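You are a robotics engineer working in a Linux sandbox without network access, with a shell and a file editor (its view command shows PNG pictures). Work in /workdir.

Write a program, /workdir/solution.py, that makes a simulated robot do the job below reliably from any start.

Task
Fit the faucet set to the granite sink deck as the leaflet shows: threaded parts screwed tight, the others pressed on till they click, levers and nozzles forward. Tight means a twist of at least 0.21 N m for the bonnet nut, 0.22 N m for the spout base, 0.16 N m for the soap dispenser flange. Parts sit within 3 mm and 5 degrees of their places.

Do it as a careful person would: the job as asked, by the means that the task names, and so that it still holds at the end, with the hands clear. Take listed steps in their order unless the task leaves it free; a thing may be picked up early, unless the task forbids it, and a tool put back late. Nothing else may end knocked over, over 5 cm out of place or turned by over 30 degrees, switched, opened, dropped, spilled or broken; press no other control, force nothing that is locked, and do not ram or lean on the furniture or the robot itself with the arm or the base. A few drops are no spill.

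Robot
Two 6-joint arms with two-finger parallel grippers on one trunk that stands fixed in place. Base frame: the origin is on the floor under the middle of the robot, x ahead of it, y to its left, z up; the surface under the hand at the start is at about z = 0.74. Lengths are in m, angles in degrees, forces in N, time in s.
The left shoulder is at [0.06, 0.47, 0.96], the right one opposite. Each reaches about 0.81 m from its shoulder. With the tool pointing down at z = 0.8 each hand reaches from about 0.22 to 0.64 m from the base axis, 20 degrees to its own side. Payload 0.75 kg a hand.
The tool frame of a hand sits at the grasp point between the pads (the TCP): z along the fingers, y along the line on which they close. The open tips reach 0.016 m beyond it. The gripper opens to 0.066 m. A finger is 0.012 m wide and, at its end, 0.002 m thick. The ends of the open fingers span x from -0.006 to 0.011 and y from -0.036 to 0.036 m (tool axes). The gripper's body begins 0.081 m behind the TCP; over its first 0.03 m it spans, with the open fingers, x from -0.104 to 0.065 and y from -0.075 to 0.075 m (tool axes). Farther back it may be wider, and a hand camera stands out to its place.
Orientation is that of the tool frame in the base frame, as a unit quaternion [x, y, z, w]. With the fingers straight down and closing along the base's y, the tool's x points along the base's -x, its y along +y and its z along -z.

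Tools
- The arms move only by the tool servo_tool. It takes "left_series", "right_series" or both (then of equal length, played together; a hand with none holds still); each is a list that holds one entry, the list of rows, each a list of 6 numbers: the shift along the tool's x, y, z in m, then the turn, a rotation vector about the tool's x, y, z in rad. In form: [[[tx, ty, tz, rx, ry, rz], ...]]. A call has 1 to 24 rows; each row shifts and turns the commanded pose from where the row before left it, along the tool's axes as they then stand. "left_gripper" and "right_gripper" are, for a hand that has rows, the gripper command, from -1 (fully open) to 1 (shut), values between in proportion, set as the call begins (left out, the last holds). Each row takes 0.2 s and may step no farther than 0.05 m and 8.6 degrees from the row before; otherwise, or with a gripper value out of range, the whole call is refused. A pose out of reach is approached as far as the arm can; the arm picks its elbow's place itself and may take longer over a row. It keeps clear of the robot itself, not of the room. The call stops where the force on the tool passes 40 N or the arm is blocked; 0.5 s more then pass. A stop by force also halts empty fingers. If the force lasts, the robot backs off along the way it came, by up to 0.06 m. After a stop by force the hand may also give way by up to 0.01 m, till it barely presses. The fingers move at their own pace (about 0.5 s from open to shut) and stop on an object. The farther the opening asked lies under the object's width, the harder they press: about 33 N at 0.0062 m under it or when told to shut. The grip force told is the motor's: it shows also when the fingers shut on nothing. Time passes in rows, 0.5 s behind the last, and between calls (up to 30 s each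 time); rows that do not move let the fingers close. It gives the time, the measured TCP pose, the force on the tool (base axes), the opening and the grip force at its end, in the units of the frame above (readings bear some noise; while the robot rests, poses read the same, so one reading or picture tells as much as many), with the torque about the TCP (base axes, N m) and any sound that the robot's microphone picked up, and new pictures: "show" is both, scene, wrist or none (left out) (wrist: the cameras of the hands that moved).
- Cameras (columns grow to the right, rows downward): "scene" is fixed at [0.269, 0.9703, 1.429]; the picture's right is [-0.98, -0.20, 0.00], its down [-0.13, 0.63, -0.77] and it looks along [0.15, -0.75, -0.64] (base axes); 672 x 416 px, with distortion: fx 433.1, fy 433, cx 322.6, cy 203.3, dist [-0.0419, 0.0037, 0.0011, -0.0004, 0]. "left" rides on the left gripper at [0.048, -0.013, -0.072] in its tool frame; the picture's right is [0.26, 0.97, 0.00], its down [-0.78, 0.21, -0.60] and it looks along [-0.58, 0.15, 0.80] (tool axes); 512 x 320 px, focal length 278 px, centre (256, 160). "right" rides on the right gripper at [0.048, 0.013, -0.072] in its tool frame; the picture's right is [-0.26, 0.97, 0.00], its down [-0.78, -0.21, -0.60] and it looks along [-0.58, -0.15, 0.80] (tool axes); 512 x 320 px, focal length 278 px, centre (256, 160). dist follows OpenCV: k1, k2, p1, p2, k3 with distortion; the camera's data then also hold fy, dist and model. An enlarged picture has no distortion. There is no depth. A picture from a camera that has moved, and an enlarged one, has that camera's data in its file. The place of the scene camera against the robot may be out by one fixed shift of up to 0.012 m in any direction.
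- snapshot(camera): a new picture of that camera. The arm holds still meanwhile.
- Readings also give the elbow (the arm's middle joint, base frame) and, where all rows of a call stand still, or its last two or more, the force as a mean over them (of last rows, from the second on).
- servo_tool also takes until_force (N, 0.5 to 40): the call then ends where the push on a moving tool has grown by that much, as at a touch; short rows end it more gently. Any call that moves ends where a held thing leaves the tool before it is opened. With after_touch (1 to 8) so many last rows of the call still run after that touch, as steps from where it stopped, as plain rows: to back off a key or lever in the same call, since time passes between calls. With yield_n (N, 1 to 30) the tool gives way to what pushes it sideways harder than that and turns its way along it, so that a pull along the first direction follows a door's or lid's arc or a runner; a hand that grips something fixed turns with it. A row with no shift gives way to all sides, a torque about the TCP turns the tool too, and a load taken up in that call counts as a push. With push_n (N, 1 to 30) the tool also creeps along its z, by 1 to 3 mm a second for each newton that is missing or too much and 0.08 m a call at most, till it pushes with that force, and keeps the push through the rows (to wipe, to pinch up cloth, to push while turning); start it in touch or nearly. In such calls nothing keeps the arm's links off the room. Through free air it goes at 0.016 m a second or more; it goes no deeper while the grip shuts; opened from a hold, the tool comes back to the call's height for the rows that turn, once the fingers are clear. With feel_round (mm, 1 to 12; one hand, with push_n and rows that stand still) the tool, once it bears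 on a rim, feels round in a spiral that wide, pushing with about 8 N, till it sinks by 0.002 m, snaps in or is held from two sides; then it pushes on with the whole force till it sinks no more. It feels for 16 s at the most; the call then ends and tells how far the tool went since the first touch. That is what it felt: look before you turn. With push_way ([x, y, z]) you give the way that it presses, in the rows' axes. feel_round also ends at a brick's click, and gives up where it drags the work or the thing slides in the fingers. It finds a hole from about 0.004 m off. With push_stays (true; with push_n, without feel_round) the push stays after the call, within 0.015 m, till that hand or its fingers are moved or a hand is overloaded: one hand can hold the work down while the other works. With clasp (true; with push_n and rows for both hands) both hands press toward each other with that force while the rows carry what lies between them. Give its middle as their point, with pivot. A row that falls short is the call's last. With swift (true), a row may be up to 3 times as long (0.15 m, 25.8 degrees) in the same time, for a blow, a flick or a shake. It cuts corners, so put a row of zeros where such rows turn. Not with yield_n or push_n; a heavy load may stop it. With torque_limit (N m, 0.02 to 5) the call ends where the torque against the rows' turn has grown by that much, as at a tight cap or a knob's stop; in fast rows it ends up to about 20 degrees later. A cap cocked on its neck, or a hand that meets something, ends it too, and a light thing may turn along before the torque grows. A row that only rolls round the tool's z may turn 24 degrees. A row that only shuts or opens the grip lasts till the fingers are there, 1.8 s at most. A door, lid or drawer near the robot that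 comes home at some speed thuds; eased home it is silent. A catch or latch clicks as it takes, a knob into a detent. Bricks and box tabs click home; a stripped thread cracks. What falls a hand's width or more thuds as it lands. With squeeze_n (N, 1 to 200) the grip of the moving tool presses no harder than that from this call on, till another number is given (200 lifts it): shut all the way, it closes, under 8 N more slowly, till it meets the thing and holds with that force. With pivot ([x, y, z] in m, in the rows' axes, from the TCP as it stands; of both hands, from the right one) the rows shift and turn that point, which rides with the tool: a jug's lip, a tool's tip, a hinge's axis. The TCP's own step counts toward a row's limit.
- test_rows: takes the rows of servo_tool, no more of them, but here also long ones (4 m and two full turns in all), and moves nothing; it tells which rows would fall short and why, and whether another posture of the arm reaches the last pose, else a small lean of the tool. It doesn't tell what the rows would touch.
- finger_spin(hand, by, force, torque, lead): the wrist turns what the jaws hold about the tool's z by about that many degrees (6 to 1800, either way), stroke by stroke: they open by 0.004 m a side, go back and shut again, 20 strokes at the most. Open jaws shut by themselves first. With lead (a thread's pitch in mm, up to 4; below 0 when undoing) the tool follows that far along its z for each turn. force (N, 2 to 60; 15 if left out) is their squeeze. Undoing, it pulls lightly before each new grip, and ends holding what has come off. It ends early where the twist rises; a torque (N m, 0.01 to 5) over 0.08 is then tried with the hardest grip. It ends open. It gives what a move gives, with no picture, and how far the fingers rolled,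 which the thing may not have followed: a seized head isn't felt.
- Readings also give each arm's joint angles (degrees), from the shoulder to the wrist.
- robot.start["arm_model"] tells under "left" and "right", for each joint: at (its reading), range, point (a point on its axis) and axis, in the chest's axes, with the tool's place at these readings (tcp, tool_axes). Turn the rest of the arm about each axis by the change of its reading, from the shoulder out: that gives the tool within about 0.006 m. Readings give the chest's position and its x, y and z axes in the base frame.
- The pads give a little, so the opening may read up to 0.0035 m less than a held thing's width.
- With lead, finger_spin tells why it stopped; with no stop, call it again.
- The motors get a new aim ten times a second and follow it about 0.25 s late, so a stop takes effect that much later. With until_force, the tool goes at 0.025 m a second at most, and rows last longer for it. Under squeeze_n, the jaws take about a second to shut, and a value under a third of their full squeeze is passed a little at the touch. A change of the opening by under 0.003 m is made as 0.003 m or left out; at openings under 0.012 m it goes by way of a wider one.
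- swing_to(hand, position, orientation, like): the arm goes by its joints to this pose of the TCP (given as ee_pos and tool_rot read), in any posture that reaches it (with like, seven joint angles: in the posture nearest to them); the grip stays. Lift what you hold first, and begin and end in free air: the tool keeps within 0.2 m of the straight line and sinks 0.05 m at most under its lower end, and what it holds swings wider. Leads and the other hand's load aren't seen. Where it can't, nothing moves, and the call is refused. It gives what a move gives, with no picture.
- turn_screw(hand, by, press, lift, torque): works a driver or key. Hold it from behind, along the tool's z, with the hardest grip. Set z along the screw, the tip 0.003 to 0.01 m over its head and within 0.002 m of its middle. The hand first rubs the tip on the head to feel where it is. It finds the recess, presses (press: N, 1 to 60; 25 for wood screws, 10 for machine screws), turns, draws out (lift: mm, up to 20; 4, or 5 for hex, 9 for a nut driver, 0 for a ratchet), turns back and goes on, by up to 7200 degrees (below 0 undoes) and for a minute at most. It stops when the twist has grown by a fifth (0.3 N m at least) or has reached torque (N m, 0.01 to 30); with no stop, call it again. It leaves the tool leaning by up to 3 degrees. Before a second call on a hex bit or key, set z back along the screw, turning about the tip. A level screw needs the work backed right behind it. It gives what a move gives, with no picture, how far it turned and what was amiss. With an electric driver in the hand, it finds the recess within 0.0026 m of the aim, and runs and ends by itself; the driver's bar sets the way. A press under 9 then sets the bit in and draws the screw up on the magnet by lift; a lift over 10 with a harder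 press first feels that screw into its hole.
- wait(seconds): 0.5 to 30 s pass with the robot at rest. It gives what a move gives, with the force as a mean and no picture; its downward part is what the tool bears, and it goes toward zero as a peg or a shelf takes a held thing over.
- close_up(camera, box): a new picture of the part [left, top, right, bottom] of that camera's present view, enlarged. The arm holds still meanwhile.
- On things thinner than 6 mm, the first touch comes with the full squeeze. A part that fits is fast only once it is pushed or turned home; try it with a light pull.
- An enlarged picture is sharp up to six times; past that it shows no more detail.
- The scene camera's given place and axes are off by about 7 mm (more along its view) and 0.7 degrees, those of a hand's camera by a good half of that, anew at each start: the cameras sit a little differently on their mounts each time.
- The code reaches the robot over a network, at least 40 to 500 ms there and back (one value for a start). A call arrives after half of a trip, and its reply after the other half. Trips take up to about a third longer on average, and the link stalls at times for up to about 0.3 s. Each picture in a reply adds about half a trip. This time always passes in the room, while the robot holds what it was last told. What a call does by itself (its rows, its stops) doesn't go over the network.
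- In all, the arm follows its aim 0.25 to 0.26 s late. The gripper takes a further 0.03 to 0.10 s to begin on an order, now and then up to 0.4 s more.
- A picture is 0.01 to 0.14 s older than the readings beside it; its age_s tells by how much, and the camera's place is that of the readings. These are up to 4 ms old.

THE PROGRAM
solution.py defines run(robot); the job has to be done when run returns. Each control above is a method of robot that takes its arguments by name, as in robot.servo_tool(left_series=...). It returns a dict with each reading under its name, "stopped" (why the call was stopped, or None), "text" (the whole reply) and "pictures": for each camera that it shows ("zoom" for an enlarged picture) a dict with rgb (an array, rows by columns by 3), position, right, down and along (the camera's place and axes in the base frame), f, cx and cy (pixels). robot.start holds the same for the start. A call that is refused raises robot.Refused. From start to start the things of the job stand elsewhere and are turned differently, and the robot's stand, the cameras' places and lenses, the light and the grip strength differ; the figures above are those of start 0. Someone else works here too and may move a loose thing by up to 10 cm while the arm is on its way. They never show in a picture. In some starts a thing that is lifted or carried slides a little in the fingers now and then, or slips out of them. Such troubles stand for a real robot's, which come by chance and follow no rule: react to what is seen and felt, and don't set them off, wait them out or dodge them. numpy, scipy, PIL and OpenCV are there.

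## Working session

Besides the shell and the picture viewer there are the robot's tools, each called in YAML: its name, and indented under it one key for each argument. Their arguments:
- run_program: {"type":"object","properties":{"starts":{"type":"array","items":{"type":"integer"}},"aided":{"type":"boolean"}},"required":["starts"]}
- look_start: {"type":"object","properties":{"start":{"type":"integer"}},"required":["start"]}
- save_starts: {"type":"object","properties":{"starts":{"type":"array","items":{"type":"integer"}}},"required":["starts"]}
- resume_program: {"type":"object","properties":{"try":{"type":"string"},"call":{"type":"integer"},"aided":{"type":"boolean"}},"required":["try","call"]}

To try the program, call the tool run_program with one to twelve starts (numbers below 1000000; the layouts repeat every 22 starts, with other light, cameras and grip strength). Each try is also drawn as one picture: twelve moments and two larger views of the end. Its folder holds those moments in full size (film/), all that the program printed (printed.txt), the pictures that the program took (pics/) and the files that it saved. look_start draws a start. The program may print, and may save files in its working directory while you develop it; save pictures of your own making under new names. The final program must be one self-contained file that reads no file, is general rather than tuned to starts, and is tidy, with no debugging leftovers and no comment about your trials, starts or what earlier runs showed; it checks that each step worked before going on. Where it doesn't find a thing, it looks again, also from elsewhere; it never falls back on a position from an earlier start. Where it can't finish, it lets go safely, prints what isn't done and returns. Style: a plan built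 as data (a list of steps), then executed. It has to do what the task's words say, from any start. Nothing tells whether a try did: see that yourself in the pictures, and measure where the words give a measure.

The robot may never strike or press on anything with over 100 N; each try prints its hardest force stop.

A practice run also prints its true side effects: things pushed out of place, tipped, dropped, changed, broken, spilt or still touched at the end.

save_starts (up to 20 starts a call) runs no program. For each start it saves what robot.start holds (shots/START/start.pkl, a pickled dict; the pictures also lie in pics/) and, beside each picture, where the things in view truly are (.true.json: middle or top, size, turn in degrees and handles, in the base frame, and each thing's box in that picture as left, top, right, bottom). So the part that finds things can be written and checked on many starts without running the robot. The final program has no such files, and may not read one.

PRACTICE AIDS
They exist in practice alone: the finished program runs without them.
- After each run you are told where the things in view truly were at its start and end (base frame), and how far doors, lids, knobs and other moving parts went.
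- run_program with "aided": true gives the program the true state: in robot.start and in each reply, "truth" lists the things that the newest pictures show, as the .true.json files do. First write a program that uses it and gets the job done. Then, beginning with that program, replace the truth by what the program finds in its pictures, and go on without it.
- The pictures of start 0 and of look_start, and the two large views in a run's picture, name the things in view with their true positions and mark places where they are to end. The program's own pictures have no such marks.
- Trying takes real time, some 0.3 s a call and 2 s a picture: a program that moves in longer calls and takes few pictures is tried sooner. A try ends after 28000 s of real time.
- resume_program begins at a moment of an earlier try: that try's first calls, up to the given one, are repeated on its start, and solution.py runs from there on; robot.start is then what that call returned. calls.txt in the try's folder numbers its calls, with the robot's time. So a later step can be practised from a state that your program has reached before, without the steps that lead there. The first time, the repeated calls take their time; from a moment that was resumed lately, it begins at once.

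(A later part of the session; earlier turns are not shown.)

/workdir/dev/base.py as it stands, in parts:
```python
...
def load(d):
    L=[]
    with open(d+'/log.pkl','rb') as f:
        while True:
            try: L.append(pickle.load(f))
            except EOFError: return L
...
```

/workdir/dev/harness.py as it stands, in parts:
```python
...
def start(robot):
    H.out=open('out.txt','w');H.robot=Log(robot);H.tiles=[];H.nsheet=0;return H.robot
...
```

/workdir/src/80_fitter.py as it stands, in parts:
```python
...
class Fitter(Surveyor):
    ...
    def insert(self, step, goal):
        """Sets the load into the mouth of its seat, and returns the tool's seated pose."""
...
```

```bash
cd /workdir; cat > dev/o.sh <<'E'
#!/bin/bash
# usage: o.sh run [from] [to] : compact log
f=/workdir/runs/$1/out.txt; [ -f $f ] || f=$(ls -d /workdir/runs/$1*|head -1)/out.txt
awk -v a=${2:-0} -v b=${3:-99999} '{if($2 ~ /^t[0-9]+$/) n=$1} n>=a && n<=b' $f | if [ -n "$FULL" ]; then cat; else sed -E 's/ T\[[^]]*\]//; s/(err \[[^]]*\]) \[[^]]*\]/\1/'; fi | sed -E 's/ +at / /; s/ t[0-9]+ / /; s/ +$//' | cut -c1-${W:-170}
E
dev/o.sh 033_start1 1320 1344; dev/o.sh 033_start1 81 106
```

```text
1320 l n20 [653.1 499.6 892.6] err [1.6 -1.4 -3.3] F[-10 -4 2] gap 65.6
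   fit spout 3.5 score 0.41 moved [-1.3 -1.7 1.7] turned [0.2 0.4 2.8] -> [721.9 432.8 740.0]
  grab #1320 l cost 12 grip 112/12 tilt 69 [668 429 840]
1321 l n4 [689.9 481.8 886.0] err [2.0 -1.2 -2.3] F[-12 -4 2] gap 37.7
1322 l n8 [712.0 448.2 869.1] err [1.8 -0.2 -3.8] F[-14 -3 3] gap 37.7
1323 l n4 [715.9 439.9 869.4] err [0.5 -0.7 -0.0] F[-14 -3 2] gap 37.7
1324 l n4 [718.8 435.7 867.2] err [0.4 -0.1 -0.1] F[-14 -3 2] gap 37.7
1325 l n2 [718.8 435.5 867.2] err [0.4 -0.3 -0.1] F[-10 -2 2] gap 19.4
1326 l n9 [716.9 435.8 906.9] err [-1.5 -0.1 -8.4] F[2 0 -7] gap 19.4
   fit spout 1.2 score 0.57 moved [0.5 1.4 0.9] turned [-0.1 -1.2 1.1] -> [115.8 3.1 51.5]
   fit spout 3.5 score 0.58 moved [1.6 1.7 2.5] turned [-0.3 -4.2 2.1] -> [112.6 5.1 57.1]
1327 l n14 [622.1 156.2 983.8] err [2.7 -1.0 -7.4] F[2 -0 -0] gap 19.4
   fit spout 1.2 score 0.53 moved [-0.1 0.1 1.2] turned [-0.0 -0.4 0.3] -> [114.9 3.7 53.3]
   fit spout 3.5 score 0.68 moved [-0.8 0.2 3.5] turned [-0.1 1.9 0.2] -> [116.8 3.8 52.0]
   fit deck+ 2 score 0.00 moved [0.0 0.0 0.0] turned [0.0 0.0 0.0] -> [0.0 0.0 0.0]
1329 l n3 [618.1 160.1 979.4] err [1.0 -0.9 -10.6] F[12 -4 -6] gap 19.4
1330 l n4 [617.5 160.2 979.3] err [0.4 -0.8 -2.7] F[2 -0 -0] gap 19.4
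1331 l n4 [617.3 160.5 975.7] err [0.1 -0.6 -0.4] F[2 -1 -0] gap 19.4
1332 l n4 [616.7 161.8 970.7] err [-0.5 0.7 -2.0] F[2 -1 0] gap 19.4 push 1
1333 l n4 [617.1 162.1 967.3] err [-0.0 1.1 -0.4] F[1 0 1] gap 19.4 push 1
1334 l n4 [616.5 162.6 958.3] err [-0.6 1.5 -6.0] F[-1 1 -0] gap 19.4 push 2
  enter #1334 calls 6 [-0.6 1.5]
1335 l n6 [615.6 163.0 951.1] err [-0.9 0.4 -4.2] F[2 -1 -0] gap 19.4 push 2
1336 l n5 [616.2 163.1 945.8] err [-0.3 0.5 -2.3] F[-1 -0 3] gap 19.4 push 3
1337 l n4 [616.2 162.5 943.8] err [-0.3 -0.1 1.0] F[-4 -0 7] gap 19.4 push 5
1338 l n3 [616.7 162.2 943.2] err [0.2 -0.4 2.4] F[1 -1 12] gap 19.4 push 10
1339 l n3 [616.8 162.2 942.8] err [0.3 -0.4 2.6] F[2 -2 17] gap 19.4 push 15
1340 l n3 [616.3 160.9 939.8] err [-0.1 -1.7 -0.0] F[10 -9 18] gap 19.4 push 21 heard: snap
1341 l n4 [616.0 161.1 940.4] err [-0.5 -1.5 1.6] F[7 -7 2] gap 19.4
1342 l n2 [617.1 164.3 940.1] err [0.6 1.7 1.3] F[3 -2 1] gap 38.4
1343 l n10 [590.8 212.3 964.4] err [1.6 0.1 5.6] F[9 -3 -3] gap 38.4
1344 l n4 [548.5 221.5 987.8] err [1.0 1.5 -1.0] F[9 -2 -2] gap 66.0
   fit deck+ 2 score 0.20 moved [-0.2 -0.5 0.8] turned [-0.0 -0.0 -0.0] -> [-0.2 -0.8 0.9]
  TROUBLE #1344 Lost('the deck is not where it was') < fit finish check check follow_deck
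81 l n24 [352.6 3.2 780.3] err [-0.0 0.8 -1.6] F[-4 9 2] gap 66.0
   fit gasket 3.5 score 0.84 moved [-1.3 0.2 2.2] turned [-0.0 0.0 -0.2] -> [365.0 18.8 735.8]
  grab #81 l cost 4 grip 0/9.0 tilt 25 [365 19 737]
82 l n3 [354.7 17.6 777.3] err [0.3 -0.4 0.5] F[4 -11 -4] gap 66.0
83 l n4 [357.8 18.8 768.1] err [-0.4 0.5 -0.5] F[-4 8 2] gap 66.0
84 l n4 [362.6 19.4 760.1] err [0.2 0.8 0.5] F[-4 9 3] gap 66.0
85 l n4 [364.9 17.6 755.7] err [-0.0 -1.2 1.6] F[-6 9 5] gap 66.0
86 l n2 [366.7 16.8 755.7] err [1.7 -2.0 1.5] F[-3 4 3] gap 50.3
87 l n9 [366.2 17.9 802.9] err [1.3 -1.0 0.7] F[1 -2 -4] gap 50.3
   fit gasket 1.2 score 0.79 moved [-2.2 0.3 1.7] turned [0.7 -0.6 -0.3] -> [7.7 0.3 19.0]
   fit gasket 3.5 score 0.81 moved [-2.3 0.3 2.0] turned [0.6 -0.9 -0.6] -> [7.5 0.3 19.3]
89 l n12 [623.6 120.1 860.4] err [0.6 1.5 -6.6] F[7 -4 2] gap 50.3
   fit gasket 1.2 score 0.83 moved [0.1 -0.0 0.6] turned [0.2 -0.4 -0.1] -> [7.7 0.2 19.6]
   fit gasket 3.5 score 0.83 moved [0.1 -0.0 0.7] turned [0.1 -0.4 -0.2] -> [7.7 0.3 19.6]
   fit deck+ 2 score 0.51 moved [-0.4 -0.2 0.3] turned [-0.1 0.1 0.3] -> [-0.7 -4.9 1.4]
92 l n8 [620.9 151.2 867.5] err [1.5 -0.5 1.6] F[15 -9 -1] gap 50.3
93 l n4 [620.1 151.6 857.6] err [0.7 -0.1 -0.3] F[-3 2 2] gap 50.3
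94 l n4 [619.9 151.4 852.0] err [0.5 -0.3 0.1] F[4 -2 3] gap 50.3
95 l n3 [618.2 152.2 845.6] err [-1.3 0.5 -3.3] F[5 -3 2] gap 50.3 push 1
96 l n5 [618.9 152.2 843.2] err [-0.6 0.5 0.6] F[0 -0 3] gap 51.0 push 0
97 l n3 [619.9 152.3 840.9] err [0.5 0.6 0.8] F[3 -2 3] gap 51.3 push 1
98 l n3 [619.7 152.3 838.1] err [0.3 0.6 0.2] F[-2 1 4] gap 51.3 push 3
  enter #98 calls 7 [0.3 0.6]
99 l n3 [619.7 152.4 836.0] err [0.0 0.1 0.9] F[4 -3 8] gap 51.3 push 6
100 l n3 [616.9 153.7 826.2] err [-2.8 1.4 -6.8] F[4 -3 7] gap 51.3 push 8
101 l n3 [614.8 154.8 821.0] err [-4.9 2.5 -4.2] F[-9 5 0] gap 50.0 stopped in row 1 (left hand): the held thing left the tool; the commanded pose is now the measured one
102 l n2 [615.5 156.1 821.3] err [0.6 1.3 0.2] F[-4 2 1] gap 66.0
104 l n6 [608.0 160.2 844.8] err [1.7 0.9 0.5] F[13 -8 -2] gap 66.0
105 l n3 [592.1 165.2 874.5] err [-0.2 0.5 0.2] F[12 -7 -1] gap 66.0
   fit deck+ 2 score 0.49 moved [0.2 0.3 0.2] turned [-0.1 0.0 -0.1] -> [-0.4 0.3 0.6]
   fit gasket 0.4 score 0.34 moved [0.4 0.0 10.5] turned [-0.1 0.4 0.5] -> [621.1 152.1 812.5]
  check #106 h 10.5 turn 0.0 | true foot 6 tilt 29
```

View /workdir/runs/033_start10/sheet00.jpg

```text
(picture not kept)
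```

```bash
cd /workdir; W=120; export W; dev/o.sh 033_start3 89 103| cut -c1-120;echo; dev/o.sh 033_start7 70 83;echo; dev/o.sh 033_start10 137 150; echo; dev/o.sh 033_start14 118 132; echo; dev/o.sh 033_start16 72 86
```

```text
89 l n10 [515.8 191.5 892.4] err [-0.2 -0.4 1.8] F[2 -1 -4] gap 48.7
   fit gasket 1.2 score 0.71 moved [-0.3 0.4 1.0] turned [-0.1 -0.7 0.1] -> [6.5 0.5 21.1]
   fit gasket 3.5 score 0.71 moved [-0.4 0.4 1.1] turned [-0.1 -0.9 0.2] -> [6.5 0.5 21.3]
   fit deck+ 2 score 0.48 moved [-0.1 -0.0 -0.5] turned [-0.0 -0.0 0.2] -> [1.0 -1.9 -0.8]
92 l n9 [536.9 217.0 874.1] err [-1.3 0.3 0.1] F[-10 4 -1] gap 48.7
93 l n4 [538.3 216.9 867.6] err [0.2 0.3 1.6] F[2 -1 3] gap 48.7
94 l n4 [538.4 217.2 859.8] err [0.3 0.6 -0.1] F[2 -1 3] gap 48.7
95 l n4 [538.1 217.0 856.1] err [-0.0 0.3 -0.8] F[1 -0 3] gap 48.7 push 1
96 l n4 [538.7 216.8 851.4] err [0.5 0.1 -1.7] F[3 -1 3] gap 49.0 push 2
97 l n4 [538.7 217.0 848.8] err [0.6 0.3 0.4] F[3 -1 6] gap 50.1 push 3
98 l n3 [539.2 216.9 847.0] err [1.0 0.2 1.1] F[5 -2 12] gap 49.8 push 7
  enter #98 calls 7 [1.0 0.2]
99 l n3 [539.4 217.0 846.8] err [0.2 0.1 2.9] F[2 -1 15] gap 49.8 push 8
100 l n3 [538.5 217.8 847.2] err [-0.7 0.9 1.4] F[2 -1 -3] gap 49.8
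101 l n2 [538.4 217.9 847.4] err [-0.8 1.0 1.6] F[-2 1 -0] gap 65.8
102 l n6 [535.8 222.4 868.8] err [-1.6 0.7 -1.5] F[-1 -0 -5] gap 65.8
103 l n3 [531.8 236.8 902.1] err [-0.2 1.2 1.8] F[10 -5 -1] gap 65.8
   fit deck+ 2 score 0.45 moved [0.6 -0.6 -0.1] turned [0.0 0.0 -0.1] -> [0.1 0.4 -0.1]
   fit gasket 0.4 score 0.39 moved [-0.2 0.3 7.3] turned [-0.6 -0.2 0.5] -> [538.2 218.4 816.1]
  check #104 h 7.3 turn 0.0 | true foot -5 tilt 43

70 r n22 [586.4 -11.9 873.0] err [-0.5 0.3 0.2] F[2 1 3] gap 50.1
   fit gasket 1.2 score 0.85 moved [0.5 -0.5 0.0] turned [0.3 0.1 0.3] -> [1.2 -0.5 21.4]
   fit gasket 3.5 score 0.86 moved [0.5 -0.5 0.0] turned [0.6 0.1 0.8] -> [1.2 -0.5 21.4]
   fit deck+ 2 score 0.44 moved [-0.5 -0.3 0.0] turned [0.2 -0.0 -0.3] -> [-0.2 4.5 -0.1]
73 r n6 [584.8 -33.6 870.6] err [0.4 -0.4 -0.5] F[13 11 -2] gap 50.1
74 r n4 [584.6 -35.7 859.0] err [0.2 -2.6 -4.1] F[-6 -5 1] gap 50.1
75 r n4 [585.0 -35.7 854.2] err [0.7 -2.6 -2.9] F[-12 -10 0] gap 50.1
76 r n4 [583.5 -33.3 849.7] err [-0.9 -0.1 -1.5] F[-9 -8 1] gap 50.1 push 1
77 r n4 [583.8 -32.8 843.9] err [-0.5 0.4 -2.8] F[-11 -9 1] gap 50.1 push 1
  enter #77 calls 5 [-0.5 0.4]
78 r n4 [585.1 -31.3 843.0] err [1.3 1.5 2.1] F[4 3 5] gap 50.1 push 1
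79 r n3 [582.8 -34.8 834.1] err [-1.0 -2.0 -5.9] F[-2 -3 3] gap 50.1 push 4
80 r n3 [583.6 -33.9 832.1] err [-0.3 -1.2 -1.0] F[-10 -9 2] gap 50.1
81 r n2 [583.6 -32.5 832.5] err [-0.2 0.2 -0.6] F[-6 -5 2] gap 66.1
82 r n6 [574.5 -39.4 858.1] err [1.8 2.5 4.6] F[13 10 -2] gap 66.1
83 r n3 [564.7 -30.9 886.7] err [1.6 -0.4 3.2] F[7 5 -3] gap 66.1
   fit deck+ 2 score 0.45 moved [0.1 0.1 0.6] turned [0.0 0.0 0.1] -> [-0.4 -0.9 0.9]
   fit gasket 0.4 score 0.21 moved [-0.1 0.6 10.0] turned [-0.4 -0.3 -0.5] -> [593.4 -25.5 820.5]
  TROUBLE #84 Lost('the gasket is not on its station') < fit finish check check

137 l n15 [585.1 102.5 887.1] err [1.3 -0.1 1.2] F[2 -2 3] gap 50.2
   fit gasket 1.2 score 0.81 moved [0.3 -0.3 0.2] turned [0.1 0.1 -0.1] -> [8.6 -0.1 17.5]
   fit gasket 3.5 score 0.82 moved [0.3 -0.3 0.1] turned [0.0 0.1 -0.4] -> [8.6 -0.1 17.5]
   fit deck+ 2 score 0.54 moved [0.0 -0.2 -0.8] turned [-0.0 0.0 0.2] -> [0.1 -2.6 -0.5]
140 l n9 [590.0 135.6 868.4] err [1.2 -0.1 0.2] F[13 -9 -1] gap 50.2
141 l n4 [589.6 136.3 860.8] err [0.7 0.6 0.6] F[2 -1 3] gap 50.2
142 l n4 [589.0 136.7 854.8] err [0.2 1.0 0.6] F[2 -1 3] gap 50.2
143 l n3 [588.4 137.0 849.1] err [-0.4 1.3 -2.7] F[-2 2 2] gap 50.2 push 1
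144 l n4 [588.9 136.1 844.0] err [0.1 0.3 -2.1] F[-1 1 3] gap 50.2 push 1
145 l n4 [589.8 135.6 839.6] err [0.9 -0.1 -1.4] F[2 -1 4] gap 50.2 push 1
  enter #145 calls 6 [0.9 -0.1]
146 l n4 [588.1 136.8 830.5] err [-1.7 1.2 -6.1] F[-4 3 2] gap 50.0 push 3
147 l n3 [589.8 136.4 829.0] err [0.0 0.8 -0.5] F[-0 0 3] gap 50.0
148 l n2 [590.0 136.5 828.7] err [0.3 0.9 -0.8] F[0 0 3] gap 66.0
149 l n6 [583.6 139.7 852.8] err [1.0 -0.7 -0.2] F[11 -7 -2] gap 66.0
150 l n3 [583.8 139.8 884.7] err [1.2 -0.5 1.7] F[0 -1 -4] gap 66.0
   fit deck+ 2 score 0.56 moved [0.4 0.3 0.2] turned [0.0 0.0 -0.0] -> [-0.3 0.7 0.7]
   fit gasket 0.4 score 0.24 moved [1.2 -0.2 9.0] turned [-0.1 1.0 0.7] -> [588.6 137.0 815.1]
  TROUBLE #151 Lost('the gasket is not on its station') < fit finish check check

119 l n10 [536.4 49.8 867.9] err [-1.6 0.1 -0.3] F[2 -2 3] gap 50.1
   fit gasket 1.2 score 0.80 moved [-0.1 -0.3 0.8] turned [0.1 0.1 -0.1] -> [7.7 -0.5 18.3]
   fit gasket 3.5 score 0.80 moved [-0.1 -0.3 0.9] turned [0.1 0.1 -0.2] -> [7.7 -0.5 18.4]
   fit deck+ 2 score 0.57 moved [-0.4 -0.2 -0.2] turned [-0.1 0.1 0.2] -> [-0.9 -2.9 0.4]
122 l n8 [532.2 83.3 865.7] err [1.0 0.6 -1.0] F[12 -11 -1] gap 50.1
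123 l n4 [531.7 83.9 858.1] err [0.6 1.1 -0.6] F[-1 2 2] gap 50.1
124 l n4 [531.7 83.5 854.9] err [0.6 0.7 2.2] F[2 -2 3] gap 50.1
125 l n3 [530.3 84.4 845.8] err [-0.8 1.6 -6.0] F[-6 6 1] gap 50.1 push 2
126 l n6 [529.8 83.7 836.7] err [-1.3 1.0 -6.2] F[-8 8 1] gap 50.1 push 1
  enter #126 calls 5 [-1.3 1.0]
127 l n6 [530.2 83.1 830.9] err [0.4 -0.7 -2.7] F[2 -2 2] gap 50.1 push 2
128 l n4 [529.5 83.6 825.5] err [-0.4 -0.2 -2.4] F[2 -1 3] gap 50.1 push 2
129 l n3 [530.4 83.3 825.2] err [0.6 -0.4 0.7] F[3 -2 3] gap 50.1
130 l n2 [530.4 83.3 825.3] err [0.6 -0.4 0.8] F[-4 3 -0] gap 66.1
131 l n6 [520.9 85.8 846.0] err [-0.6 -0.2 -2.0] F[10 -9 -3] gap 66.1
132 l n3 [507.4 89.5 877.7] err [0.3 -0.6 -0.3] F[10 -9 -2] gap 66.1
   fit deck+ 2 score 0.55 moved [0.2 0.5 0.3] turned [-0.1 0.0 -0.2] -> [-0.7 1.0 0.8]
   fit gasket 0.4 score 0.69 moved [0.2 0.1 0.1] turned [-0.1 0.3 -0.4] -> [530.4 83.2 804.3]
  check #133 h 0.1 turn 0.0 | true foot 0 tilt 0
SNAP 1_133 133
STEP 1 blue cartridge #133 t389

72 r n17 [463.0 73.9 883.0] err [-1.0 -1.7 -2.6] F[2 1 3] gap 50.3
   fit gasket 1.2 score 0.73 moved [0.9 -0.4 0.7] turned [0.0 0.1 -0.1] -> [7.5 -0.5 14.8]
   fit gasket 3.5 score 0.72 moved [0.9 -0.4 0.8] turned [0.0 0.1 -0.2] -> [7.5 -0.5 14.8]
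   fit deck+ 2 score 0.44 moved [-0.4 -0.7 -1.8] turned [0.0 -0.1 -0.2] -> [0.4 1.4 -2.4]
75 r n8 [486.3 57.1 868.8] err [-0.7 0.1 0.8] F[2 4 3] gap 50.3
76 r n4 [487.0 56.8 860.4] err [0.1 -0.2 0.5] F[1 3 3] gap 50.3
77 r n4 [487.5 56.6 854.1] err [0.5 -0.4 0.2] F[2 3 3] gap 50.3
78 r n3 [486.9 56.3 848.6] err [-0.1 -0.7 -2.5] F[3 4 3] gap 50.3 push 1
79 r n4 [487.4 56.5 844.6] err [0.4 -0.4 -1.0] F[1 1 3] gap 50.5 push 1
80 r n4 [486.5 55.9 838.6] err [-0.5 -1.1 -3.1] F[-5 -7 3] gap 50.3 push 1
  enter #80 calls 6 [-0.5 -1.1]
81 r n5 [486.9 56.2 835.4] err [0.4 0.3 -0.2] F[2 3 4] gap 50.5 push 2
82 r n4 [486.1 54.6 828.0] err [-0.5 -1.3 -4.4] F[2 3 8] gap 50.0 push 4
83 r n3 [487.7 55.9 828.1] err [1.2 0.0 1.1] F[2 2 4] gap 50.0
84 r n2 [486.1 56.8 828.0] err [-0.4 1.0 1.0] F[-4 -4 1] gap 66.0
85 r n6 [478.3 46.5 849.9] err [-0.5 0.3 1.2] F[11 14 -2] gap 66.0
86 r n3 [468.3 34.0 882.5] err [-1.2 -0.5 3.8] F[9 12 -2] gap 66.0
   fit deck+ 2 score 0.51 moved [0.1 0.5 1.0] turned [0.0 -0.0 0.1] -> [0.5 -0.3 0.8]
   fit gasket 0.4 score 0.32 moved [0.5 -0.1 10.8] turned [0.4 0.0 0.9] -> [488.4 57.6 820.1]
  check #87 h 10.8 turn 0.0 | true foot 2 tilt 30
```

```bash
cd /workdir; export W=200; dev/o.sh 033_start14 63 73 | grep -v fit; echo;  dev/o.sh 033_start14 866 877; echo; dev/o.sh 033_start14 913 916; grep -h "stopped" runs/033_start*/out.txt | sed -E 's/.*(stopped in row)/\1/' | sed -E 's/[0-9]+/N/g' | sort | uniq -c | cut -c1-220
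```

```text
63 r n21 [353.7 -325.1 828.3] err [-1.5 1.3 0.9] F[2 0 3] gap 66.1
  grab #63 r cost 3 grip -2/9.0 tilt 50 [377 -325 784]
64 r n3 [351.1 -324.4 813.9] err [-1.0 1.1 0.4] F[2 1 4] gap 66.1
65 r n4 [359.3 -325.5 808.7] err [0.3 -0.1 1.0] F[-4 -3 4] gap 66.1
66 r n4 [365.4 -326.2 800.4] err [-1.2 -0.9 -0.8] F[-3 -2 5] gap 66.1
67 r n4 [371.2 -324.5 798.2] err [0.1 0.7 0.8] F[-4 -2 5] gap 66.1
68 r n2 [371.9 -325.0 798.4] err [0.7 0.2 1.0] F[-4 -3 4] gap 50.4
69 r n8 [372.5 -325.6 845.5] err [1.3 -0.5 0.1] F[3 3 -6] gap 50.4
71 r n1 [386.2 -290.4 850.5] err [-137.6 -370.2 -14.2] F[-4 -3 3] gap 50.4
72 r n24 [446.5 -49.0 866.7] err [-77.3 -128.8 2.0] F[-5 -4 4] gap 50.4 right hand out of reach, approached as far as the arm can: row 9 (row 9: the arm can't take that pose from this posture; short b

867 r n23 [460.9 -441.2 789.0] err [-1.2 -2.3 -0.3] F[-4 -0 4] gap 65.8
   fit pump 3.5 score 0.51 moved [2.5 -0.2 -1.8] turned [0.1 0.2 0.0] -> [541.4 -434.3 737.7]
  grab #867 r cost 4 grip 63/5 tilt 52 [503 -436 743]
868 r n3 [444.3 -442.4 775.0] err [-0.9 -1.0 1.9] F[3 0 3] gap 17.1
869 r n4 [451.4 -442.2 769.6] err [-0.9 -1.7 2.0] F[-5 -0 5] gap 17.1
870 r n4 [458.4 -440.5 760.3] err [-1.6 -0.8 -1.1] F[-3 -1 6] gap 17.1
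871 r n4 [464.3 -438.7 757.7] err [-0.4 0.5 0.1] F[-4 -1 5] gap 17.1
872 r n2 [464.7 -439.2 757.8] err [0.0 -0.0 0.1] F[-4 -1 4] gap 5.6
873 r n9 [467.0 -439.2 805.3] err [2.4 -0.0 -0.4] F[5 -0 -8] gap 5.6
   fit pump 1.2 score 0.00 moved [-1.2 0.0 1.2] turned [0.0 0.0 0.0] -> [-32.9 -0.0 73.9]
   fit pump 3.5 score 0.00 moved [-1.3 0.0 1.3] turned [0.0 0.0 0.0] -> [-33.1 -0.0 74.1]
  TROUBLE #874 Failed('the pump lies badly in the fingers') < fit fetch lift measure_hold
876 r n15 [273.6 -179.2 790.0] err [-0.9 1.4 0.4] F[-4 -4 8] gap 5.6
877 r n4 [280.4 -178.2 780.3] err [5.9 2.4 5.7] F[2 -5 16] gap 5.6

913 l n20 [220.1 549.2 1120.8] err [0.1 -0.8 0.8] F[5 2 3] gap 66.1
914 r n22 [289.1 -176.1 790.9] err [1.3 -1.4 0.5] F[-1 -4 8] gap 66.1
   fit pump 3.5 score 0.59 moved [0.3 2.2 -1.1] turned [0.6 -0.5 1.2] -> [330.3 -107.4 739.7]
  grab #914 r cost 3 grip 63/5 tilt 57 [310 -140 745]
915 r n5 [283.5 -188.5 801.0] err [6.0 2.2 28.5] F[4 2 10] gap 16.5 right hand out of reach, approached as far as the arm can: row 3 (row 3: the arm would meet the robot's body; short by 0.024 m and 1
  TROUBLE #915 Lost('the arm was stopped on its way') < fit fetch grab grab travel
      4   TROUBLE #N Lost('the arm was stopped on its way') < fit fetch grab grab travel
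      1   TROUBLE #N Lost('the arm was stopped on its way') < fit insert line_up travel
      2 stopped in row N (left hand): the arm was blocked (hand on something outside); the commanded pose is now the measured one
      4 stopped in row N (left hand): the force on the tool passed its limit at N N (the readings are from after the stop); the commanded pose is now the measured one
      3 stopped in row N (left hand): the held thing left the tool; the commanded pose is now the measured one
      6 stopped in row N (left hand): the torque grew by the amount asked; the commanded pose is now the measured one
      2 stopped in row N (right hand): the torque grew by the amount asked; the commanded pose is now the measured one
```

```bash
cd /workdir; python3 - <<'E'
import sys;sys.path.insert(0,'dev')
from base import *
for d in ('033_start14','033_start1','033_start3'):
  L=load('runs/'+d)
  for i,(n,k,r) in enumerate(L):
    if n in('servo_tool','swing_to') and ('out of reach' in r['text'] or r['stopped'] and 'torque' not in r['stopped']):
        print(d,i,[l[:330] for l in r['text'].split('\n') if 'out of reach' in l or 'stopped' in l],r['left_joint angles'] if 'left_series' in k else r['right_joint angles'])
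  del L
E
python3 -c "
import pickle;s=pickle.load(open('shots/14/start.pkl','rb'));print(s['arm_model']['right']['range'])"
```

```text
033_start14 72 ["right hand out of reach, approached as far as the arm can: row 9 (row 9: the arm can't take that pose from this posture; short by 0.019 m and 2.0 degrees)"] [46.7, 28.0, 0.0, 104.0, 33.6, -0.8, -4.2]
033_start14 205 ['stopped in row 3 (left hand): the force on the tool passed its limit at 42 N (the readings are from after the stop); the commanded pose is now the measured one'] [36.3, 40.6, 0.0, 69.8, -8.8, 56.7, 40.2]
033_start14 632 ['stopped in row 3 (left hand): the force on the tool passed its limit at 40 N (the readings are from after the stop); the commanded pose is now the measured one'] [45.5, 46.4, 0.0, 52.3, 0.7, 49.3, -0.9]
033_start14 879 ["right hand out of reach, approached as far as the arm can: row 1 (row 1: the arm would meet the robot's body; short by 0.009 m and 0.0 degrees)"] [44.3, 30.3, 0.0, 148.7, -12.8, -49.8, 11.7]
033_start14 915 ["right hand out of reach, approached as far as the arm can: row 3 (row 3: the arm would meet the robot's body; short by 0.024 m and 1.0 degrees)"] [45.6, 25.3, 0.0, 153.2, -7.6, -55.0, 3.6]
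033_start14 954 ["right hand out of reach, approached as far as the arm can: row 1 (row 1: the arm would meet the robot's body; short by 0.005 m and 0.0 degrees)"] [46.2, 30.2, 0.0, 150.2, -5.4, -56.4, 4.6]
033_start14 958 ["right hand out of reach, approached as far as the arm can: row 1 (row 1: the arm would meet the robot's body; short by 0.014 m and 2.0 degrees)"] [46.1, 30.5, 0.0, 150.4, -5.4, -56.6, 4.2]
033_start14 992 ["right hand out of reach, approached as far as the arm can: row 1 (row 1: the arm would meet the robot's body; short by 0.012 m and 0.0 degrees)"] [47.9, 28.0, 0.0, 150.1, -4.2, -54.5, 5.0]
033_start14 996 ["right hand out of reach, approached as far as the arm can: row 1 (row 1: the arm would meet the robot's body; short by 0.01 m and 1.0 degrees)"] [47.7, 28.0, 0.0, 150.3, -4.0, -54.5, 5.5]
033_start14 1041 ["right hand out of reach, approached as far as the arm can: row 2 (row 2: the arm would meet the robot's body; short by 0.007 m and 0.0 degrees)"] [48.3, 35.4, 0.0, 147.6, -2.6, -57.9, 2.4]
033_start14 1077 ["right hand out of reach, approached as far as the arm can: row 1 (row 1: the arm would meet the robot's body; short by 0.01 m and 0.0 degrees)"] [52.7, 29.1, 0.0, 147.9, 4.8, -54.2, 6.4]
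033_start14 1081 ["right hand out of reach, approached as far as the arm can: row 1 (row 1: the arm would meet the robot's body; short by 0.014 m and 2.0 degrees)"] [52.6, 29.1, 0.0, 148.0, 4.8, -54.2, 6.5]
033_start1 101 ['stopped in row 1 (left hand): the held thing left the tool; the commanded pose is now the measured one'] [30.5, 52.2, 0.0, 54.2, -2.6, 48.6, 14.1]
033_start1 114 ['stopped in row 3 (left hand): the held thing left the tool; the commanded pose is now the measured one'] [29.6, 52.1, 0.0, 54.7, 0.8, 46.4, 8.2]
033_start1 364 ['stopped in row 3 (left hand): the force on the tool passed its limit at 40 N (the readings are from after the stop); the commanded pose is now the measured one'] [36.7, 54.3, 0.0, 48.8, -5.4, 40.9, 16.9]
033_start1 880 ['stopped in row 3 (left hand): the force on the tool passed its limit at 40 N (the readings are from after the stop); the commanded pose is now the measured one'] [35.0, 48.4, 0.0, 50.2, 2.7, 42.3, 3.3]
033_start1 1468 ['stopped in row 15 (left hand): the arm was blocked (hand on something outside); the commanded pose is now the measured one'] [34.1, 16.4, 0.0, 82.6, -5.6, 65.7, -81.2]
033_start1 1482 ['stopped in row 12 (left hand): the arm was blocked (hand on something outside); the commanded pose is now the measured one'] [21.2, 31.9, 0.0, 55.2, 20.7, 94.2, 63.2]
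[[-175.0, 175.0], [-104.0, 70.0], [0.0, 0.0], [2.0, 178.0], [-175.0, 175.0], [-105.0, 126.0], [-175.0, 175.0]]
```

View /workdir/runs/033_start14/film.png

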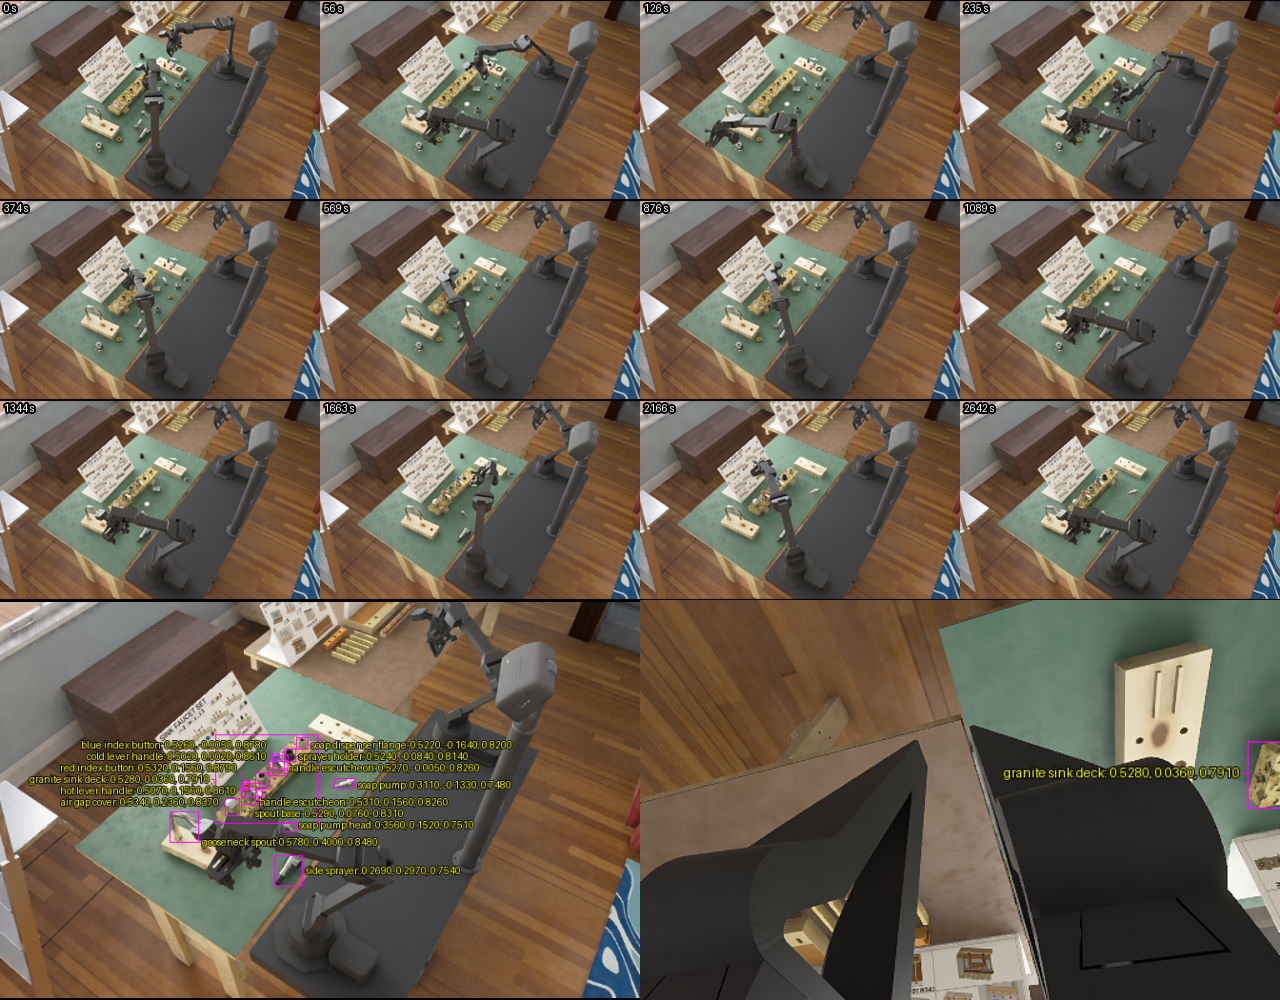

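View /workdir/runs/033_start1/sheet08.jpg

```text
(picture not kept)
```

```bash
cd /workdir; cat > dev/track.py <<'E'
"""python3 dev/track.py RUN NAME... : when the truth of things changed"""
import sys,pickle
def track(d,names):
    last={};i=-1
    with open(f'/workdir/runs/{d}/log.pkl','rb') as f:
        while True:
            try: n,k,r=pickle.load(f)
            except EOFError: return
            if n=='note': continue
            i+=1
            for t in r.get('truth') or []:
                if any(x in t['name'] for x in names):
                    v=[round(x*1e3) for x in t['centre']]+[t['yaw'],t['tilt']];o=last.get(t['name'])
                    if not o or max(abs(a-b) for a,b in zip(v,o[0]))>1.5: print(f"{o[1] if o else ''}-{i}",t['name'],v);last[t['name']]=[v,i]
                    else: o[1]=i
track(sys.argv[1],sys.argv[2:])
E
python3 dev/track.py 033_start14 "cold lever" "blue faucet"; python3 dev/track.py 033_start7 "blue faucet"; python3 dev/track.py 033_start3 "blue faucet"; export W=130; dev/o.sh 033_start14 535 558; dev/o.sh 033_start14 606 636 | grep -v "fit ";  dev/o.sh 033_start7 62 70
```

```text
-0 blue faucet cartridge [487, -358, 796, -90.0, 0]
-0 cold lever handle [406, -186, 756, 55.0, 0]
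139-140 blue faucet cartridge [488, -358, 796, -88.0, 1]
140-141 blue faucet cartridge [483, -357, 840, -88.0, 2]
142-143 blue faucet cartridge [494, 7, 877, -125.0, 1]
145-146 blue faucet cartridge [527, -3, 876, -126.0, 1]
146-147 blue faucet cartridge [527, -3, 868, -125.0, 1]
147-148 blue faucet cartridge [528, -2, 864, -125.0, 1]
148-149 blue faucet cartridge [526, -5, 856, -125.0, 1]
150-151 blue faucet cartridge [527, -4, 852, -125.0, 1]
151-152 blue faucet cartridge [527, -3, 850, -125.0, 1]
152-153 blue faucet cartridge [527, -4, 842, -125.0, 0]
153-154 blue faucet cartridge [527, -4, 837, -125.0, 0]
523-524 cold lever handle [405, -187, 800, 55.0, 0]
525-526 cold lever handle [403, -179, 803, 62.0, 1]
526-527 cold lever handle [355, -6, 787, 180.0, 0]
527-528 cold lever handle [353, -6, 771, 180.0, 0]
528-529 cold lever handle [353, -7, 758, 179.0, 0]
529-530 cold lever handle [354, -7, 756, 178.0, 0]
540-541 cold lever handle [355, -7, 798, 179.0, 0]
541-542 cold lever handle [485, -28, 895, -92.0, 0]
543-544 cold lever handle [504, -3, 894, -92.0, 1]
544-545 cold lever handle [502, -2, 887, -92.0, 1]
546-547 cold lever handle [503, -3, 880, -92.0, 1]
547-548 cold lever handle [502, -3, 872, -92.0, 0]
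548-549 cold lever handle [503, -4, 867, -93.0, 0]
549-550 cold lever handle [503, -3, 862, -93.0, 0]
550-551 cold lever handle [504, 3, 862, -106.0, 1]
796-797 cold lever handle [502, 2, 861, -106.0, 0]
-0 blue faucet cartridge [537, -408, 796, -90.0, 0]
66-67 blue faucet cartridge [541, -409, 796, -87.0, 0]
-0 blue faucet cartridge [565, -187, 796, -88.0, 0]
68-69 blue faucet cartridge [559, -187, 796, -85.0, 0]
535 l n24 [356.1 30.3 797.8] err [-2.5 2.3 -0.5] F[-7 7 2] gap 66.1
   fit cold lever 3.5 score 0.56 moved [-0.5 -0.7 0.8] turned [-0.1 -0.0 -1.1] -> [355.4 -28.1 736.8]
  grab #535 l cost 1 grip 14/9.0 tilt 30 [356 -3 753]
536 l n4 [365.5 -10.5 803.9] err [-2.6 0.0 0.2] F[-8 9 2] gap 43.1
537 l n6 [360.4 -21.2 787.0] err [-0.7 -1.0 4.1] F[-0 1 2] gap 43.1
538 l n4 [357.5 -21.3 771.8] err [-0.6 2.9 -2.4] F[-7 9 3] gap 43.1
539 l n4 [356.7 -26.3 767.5] err [0.3 0.4 -1.6] F[-8 10 3] gap 43.1
540 l n2 [357.6 -27.3 767.6] err [1.2 -0.6 -1.5] F[-8 10 3] gap 28.8
541 l n9 [357.4 -25.9 809.9] err [1.0 0.8 -7.2] F[-0 0 -6] gap 28.8
   fit cold lever 1.2 score 0.63 moved [-0.1 -0.1 -0.1] turned [-0.5 -0.1 -0.1] -> [13.7 0.2 27.4]
   fit cold lever 3.5 score 0.63 moved [-0.1 -0.1 -0.0] turned [-0.6 -0.1 -0.1] -> [13.6 0.2 27.4]
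542 l n19 [511.6 -21.7 906.6] err [0.8 -1.2 -4.8] F[2 -2 2] gap 28.8
   fit cold lever 1.2 score 0.59 moved [0.2 -0.3 -0.4] turned [0.1 -0.3 -0.3] -> [13.8 -0.1 27.0]
   fit cold lever 3.5 score 0.59 moved [0.3 -0.3 -0.4] turned [0.0 -0.5 -0.4] -> [13.8 -0.1 27.0]
   fit deck+ 2 score 0.54 moved [0.4 -1.0 0.5] turned [0.0 -0.0 -0.2] -> [0.4 0.9 0.5]
544 l n7 [530.2 3.5 904.7] err [0.9 0.8 -4.9] F[13 -15 -1] gap 28.8
545 l n4 [528.7 4.3 897.7] err [-0.6 1.6 -4.0] F[2 -3 1] gap 28.8
546 l n4 [529.1 3.9 897.3] err [-0.2 1.2 1.7] F[-5 5 0] gap 28.8
547 l n3 [528.8 3.8 891.3] err [-0.5 1.1 -3.0] F[-2 3 1] gap 28.8 push 1
548 l n4 [528.5 3.0 883.2] err [-0.8 0.3 -5.1] F[-9 9 -0] gap 28.8 push 2
  enter #548 calls 5 [-0.8 0.3]
549 l n5 [529.5 2.0 878.1] err [1.1 -1.0 -2.1] F[2 -2 3] gap 28.8 push 2
550 l n4 [529.5 2.7 873.3] err [1.0 -0.4 -1.8] F[6 -5 9] gap 28.8 push 4
551 l n4 [530.0 2.7 870.8] err [1.5 -0.3 0.5] F[7 -7 15] gap 27.4 push 7
552 l n3 [529.8 2.9 870.6] err [1.4 -0.1 2.8] F[3 -3 17] gap 27.4 push 12
553 l n3 [529.4 2.9 869.6] err [0.9 -0.1 2.0] F[7 -6 21] gap 27.4 push 18 heard: snap
554 l n4 [529.4 3.0 870.0] err [1.0 -0.0 1.4] F[-10 11 -3] gap 27.4
555 l n2 [530.3 2.2 872.1] err [1.9 -0.8 3.5] F[-8 8 -1] gap 43.4
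556 l n8 [515.1 12.1 905.2] err [2.3 -2.7 1.8] F[10 -11 -1] gap 43.4
557 l n4 [475.1 42.8 930.1] err [-1.4 1.4 -3.3] F[9 -10 0] gap 66.1
   fit deck+ 2 score 0.46 moved [-0.1 0.5 0.3] turned [-0.0 0.0 0.2] -> [-0.7 -1.6 0.7]
   fit cold lever 0.4 score 0.59 moved [0.8 6.2 0.3] turned [-0.3 -0.1 -14.1] -> [530.1 2.4 842.0]
  check #558 h 0.4 turn -13.9 | true foot 0 tilt 0
606 r n3 [526.0 0.6 919.0] err [-2.9 -0.9 -0.7] F[-10 -10 -2] gap 20.7
607 r n4 [527.3 2.1 910.3] err [-1.5 0.6 -1.3] F[-5 -6 1] gap 20.7
608 r n4 [529.0 2.8 907.0] err [0.1 1.3 1.4] F[2 2 3] gap 20.7
609 r n3 [529.1 0.2 900.9] err [0.2 -1.3 -3.1] F[0 1 3] gap 20.7 push 1
610 r n5 [529.7 1.1 899.4] err [0.9 -0.4 1.5] F[-3 -3 4] gap 20.7 push 1
611 r n3 [529.5 1.4 894.1] err [0.6 -0.1 -2.3] F[6 6 7] gap 20.7 push 4
  enter #611 calls 6 [0.6 -0.1]
612 r n4 [530.1 1.6 894.0] err [0.7 0.3 2.9] F[5 5 13] gap 20.7 push 7
613 r n3 [529.9 1.4 893.1] err [0.5 0.1 2.1] F[6 7 18] gap 20.7 push 13 heard: snap
614 r n3 [528.8 0.6 892.7] err [-0.7 -0.8 0.6] F[-2 -1 2] gap 20.7 heard: pop
615 r n2 [528.6 0.9 892.5] err [-0.9 -0.5 0.4] F[2 2 1] gap 35.6 heard: snap
616 r n6 [520.9 -7.5 914.7] err [1.2 -1.0 0.9] F[12 11 -1] gap 35.6
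  NOT FAST #616
617 r n3 [518.4 -8.0 945.1] err [-1.4 -1.5 1.3] F[-0 -0 -5] gap 65.5
  check #618 h -1.2 turn 0.0 | true foot -1 tilt 0
619 r n2 [543.8 -75.8 974.6] err [323.8 474.2 -145.4] F[13 9 1] gap 65.5
620 r n24 [221.6 -552.4 1119.1] err [1.6 -2.4 -0.9] F[5 -2 4] gap 65.5
621 l n2 [268.6 547.4 1121.4] err [-256.8 541.8 191.4] F[-6 -1 -4] gap 66.1
622 l n24 [527.7 5.7 931.5] err [2.3 0.1 1.4] F[-10 10 -1] gap 66.1
623 l n3 [528.2 3.8 932.5] err [3.1 -1.9 2.6] F[4 -4 -0] gap 8.4
624 l n4 [526.6 5.2 917.7] err [1.5 -0.5 -0.2] F[3 -3 3] gap 8.4
625 l n4 [525.3 6.0 906.2] err [0.2 0.3 -1.7] F[2 -2 3] gap 8.4
626 l n4 [525.5 5.7 903.8] err [0.4 0.0 1.9] F[3 -2 3] gap 8.4
627 l n3 [525.7 5.5 903.3] err [0.6 -0.2 2.5] F[5 -5 12] gap 8.4 push 1
628 l n3 [525.5 5.5 903.2] err [0.4 -0.2 2.9] F[2 -1 13] gap 8.4 push 4
629 l n3 [525.4 5.6 903.1] err [0.3 -0.1 2.9] F[7 -7 18] gap 8.4 push 10
630 l n3 [525.3 5.6 903.0] err [0.2 -0.1 2.9] F[3 -3 20] gap 8.4 push 16
631 l n3 [525.3 5.5 902.9] err [0.2 -0.2 2.9] F[12 -12 28] gap 8.4 push 21
632 l n3 [525.3 5.7 903.4] err [0.3 -0.0 3.5] F[14 -14 32] gap 8.4 stopped in row 3 (left hand): the force on the tool passed its 
633 l n3 [525.2 5.5 903.7] err [-0.1 -0.2 1.3] F[3 -3 3] gap 8.7
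634 l n5 [524.4 3.5 946.5] err [-0.7 -2.2 16.5] F[-0 0 -5] gap 8.4
  again #634 True clicks 0
636 l n3 [505.5 5.1 959.7] err [1.6 -1.2 -0.2] F[11 -12 1] gap 66.1
  check #637 h -0.6 turn 0.0 | true foot -1 tilt 0
SNAP 11_637 637
STEP 11 red button #637 t1412
62 r n17 [410.0 -360.9 832.6] err [-0.7 0.6 0.3] F[2 2 3] gap 66.1
   fit gasket 3.5 score 0.76 moved [0.5 -0.5 0.5] turned [-0.0 -0.0 0.2] -> [418.9 -378.0 786.6]
  grab #62 r cost 2 grip -2/9.0 tilt 35 [419 -378 788]
63 r n3 [410.2 -360.9 823.1] err [-1.2 1.7 -0.1] F[2 2 3] gap 66.1
64 r n4 [412.9 -367.1 816.7] err [-0.8 0.2 0.8] F[2 2 3] gap 66.1
65 r n4 [416.2 -372.2 808.1] err [0.0 0.2 0.4] F[1 2 3] gap 66.1
66 r n4 [417.4 -374.3 804.9] err [-0.3 1.2 2.1] F[-3 3 9] gap 66.1
67 r n2 [418.1 -373.8 804.6] err [0.5 1.7 1.9] F[-2 4 9] gap 50.1
68 r n8 [417.6 -376.7 848.6] err [-0.1 -1.2 -2.1] F[-1 -1 -5] gap 50.1
   fit gasket 1.2 score 0.67 moved [-5.6 0.2 2.9] turned [-0.4 0.6 0.1] -> [1.4 0.2 20.0]
   fit gasket 3.5 score 0.76 moved [-6.2 -0.0 4.3] turned [-0.2 -0.0 0.5] -> [0.7 -0.0 21.4]
70 r n22 [586.4 -11.9 873.0] err [-0.5 0.3 0.2] F[2 1 3] gap 50.1
   fit gasket 1.2 score 0.85 moved [0.5 -0.5 0.0] turned [0.3 0.1 0.3] -> [1.2 -0.5 21.4]
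   fit gasket 3.5 score 0.86 moved [0.5 -0.5 0.0] turned [0.6 0.1 0.8] -> [1.2 -0.5 21.4]
   fit deck+ 2 score 0.44 moved [-0.5 -0.3 0.0] turned [0.2 -0.0 -0.3] -> [-0.2 4.5 -0.1]
```

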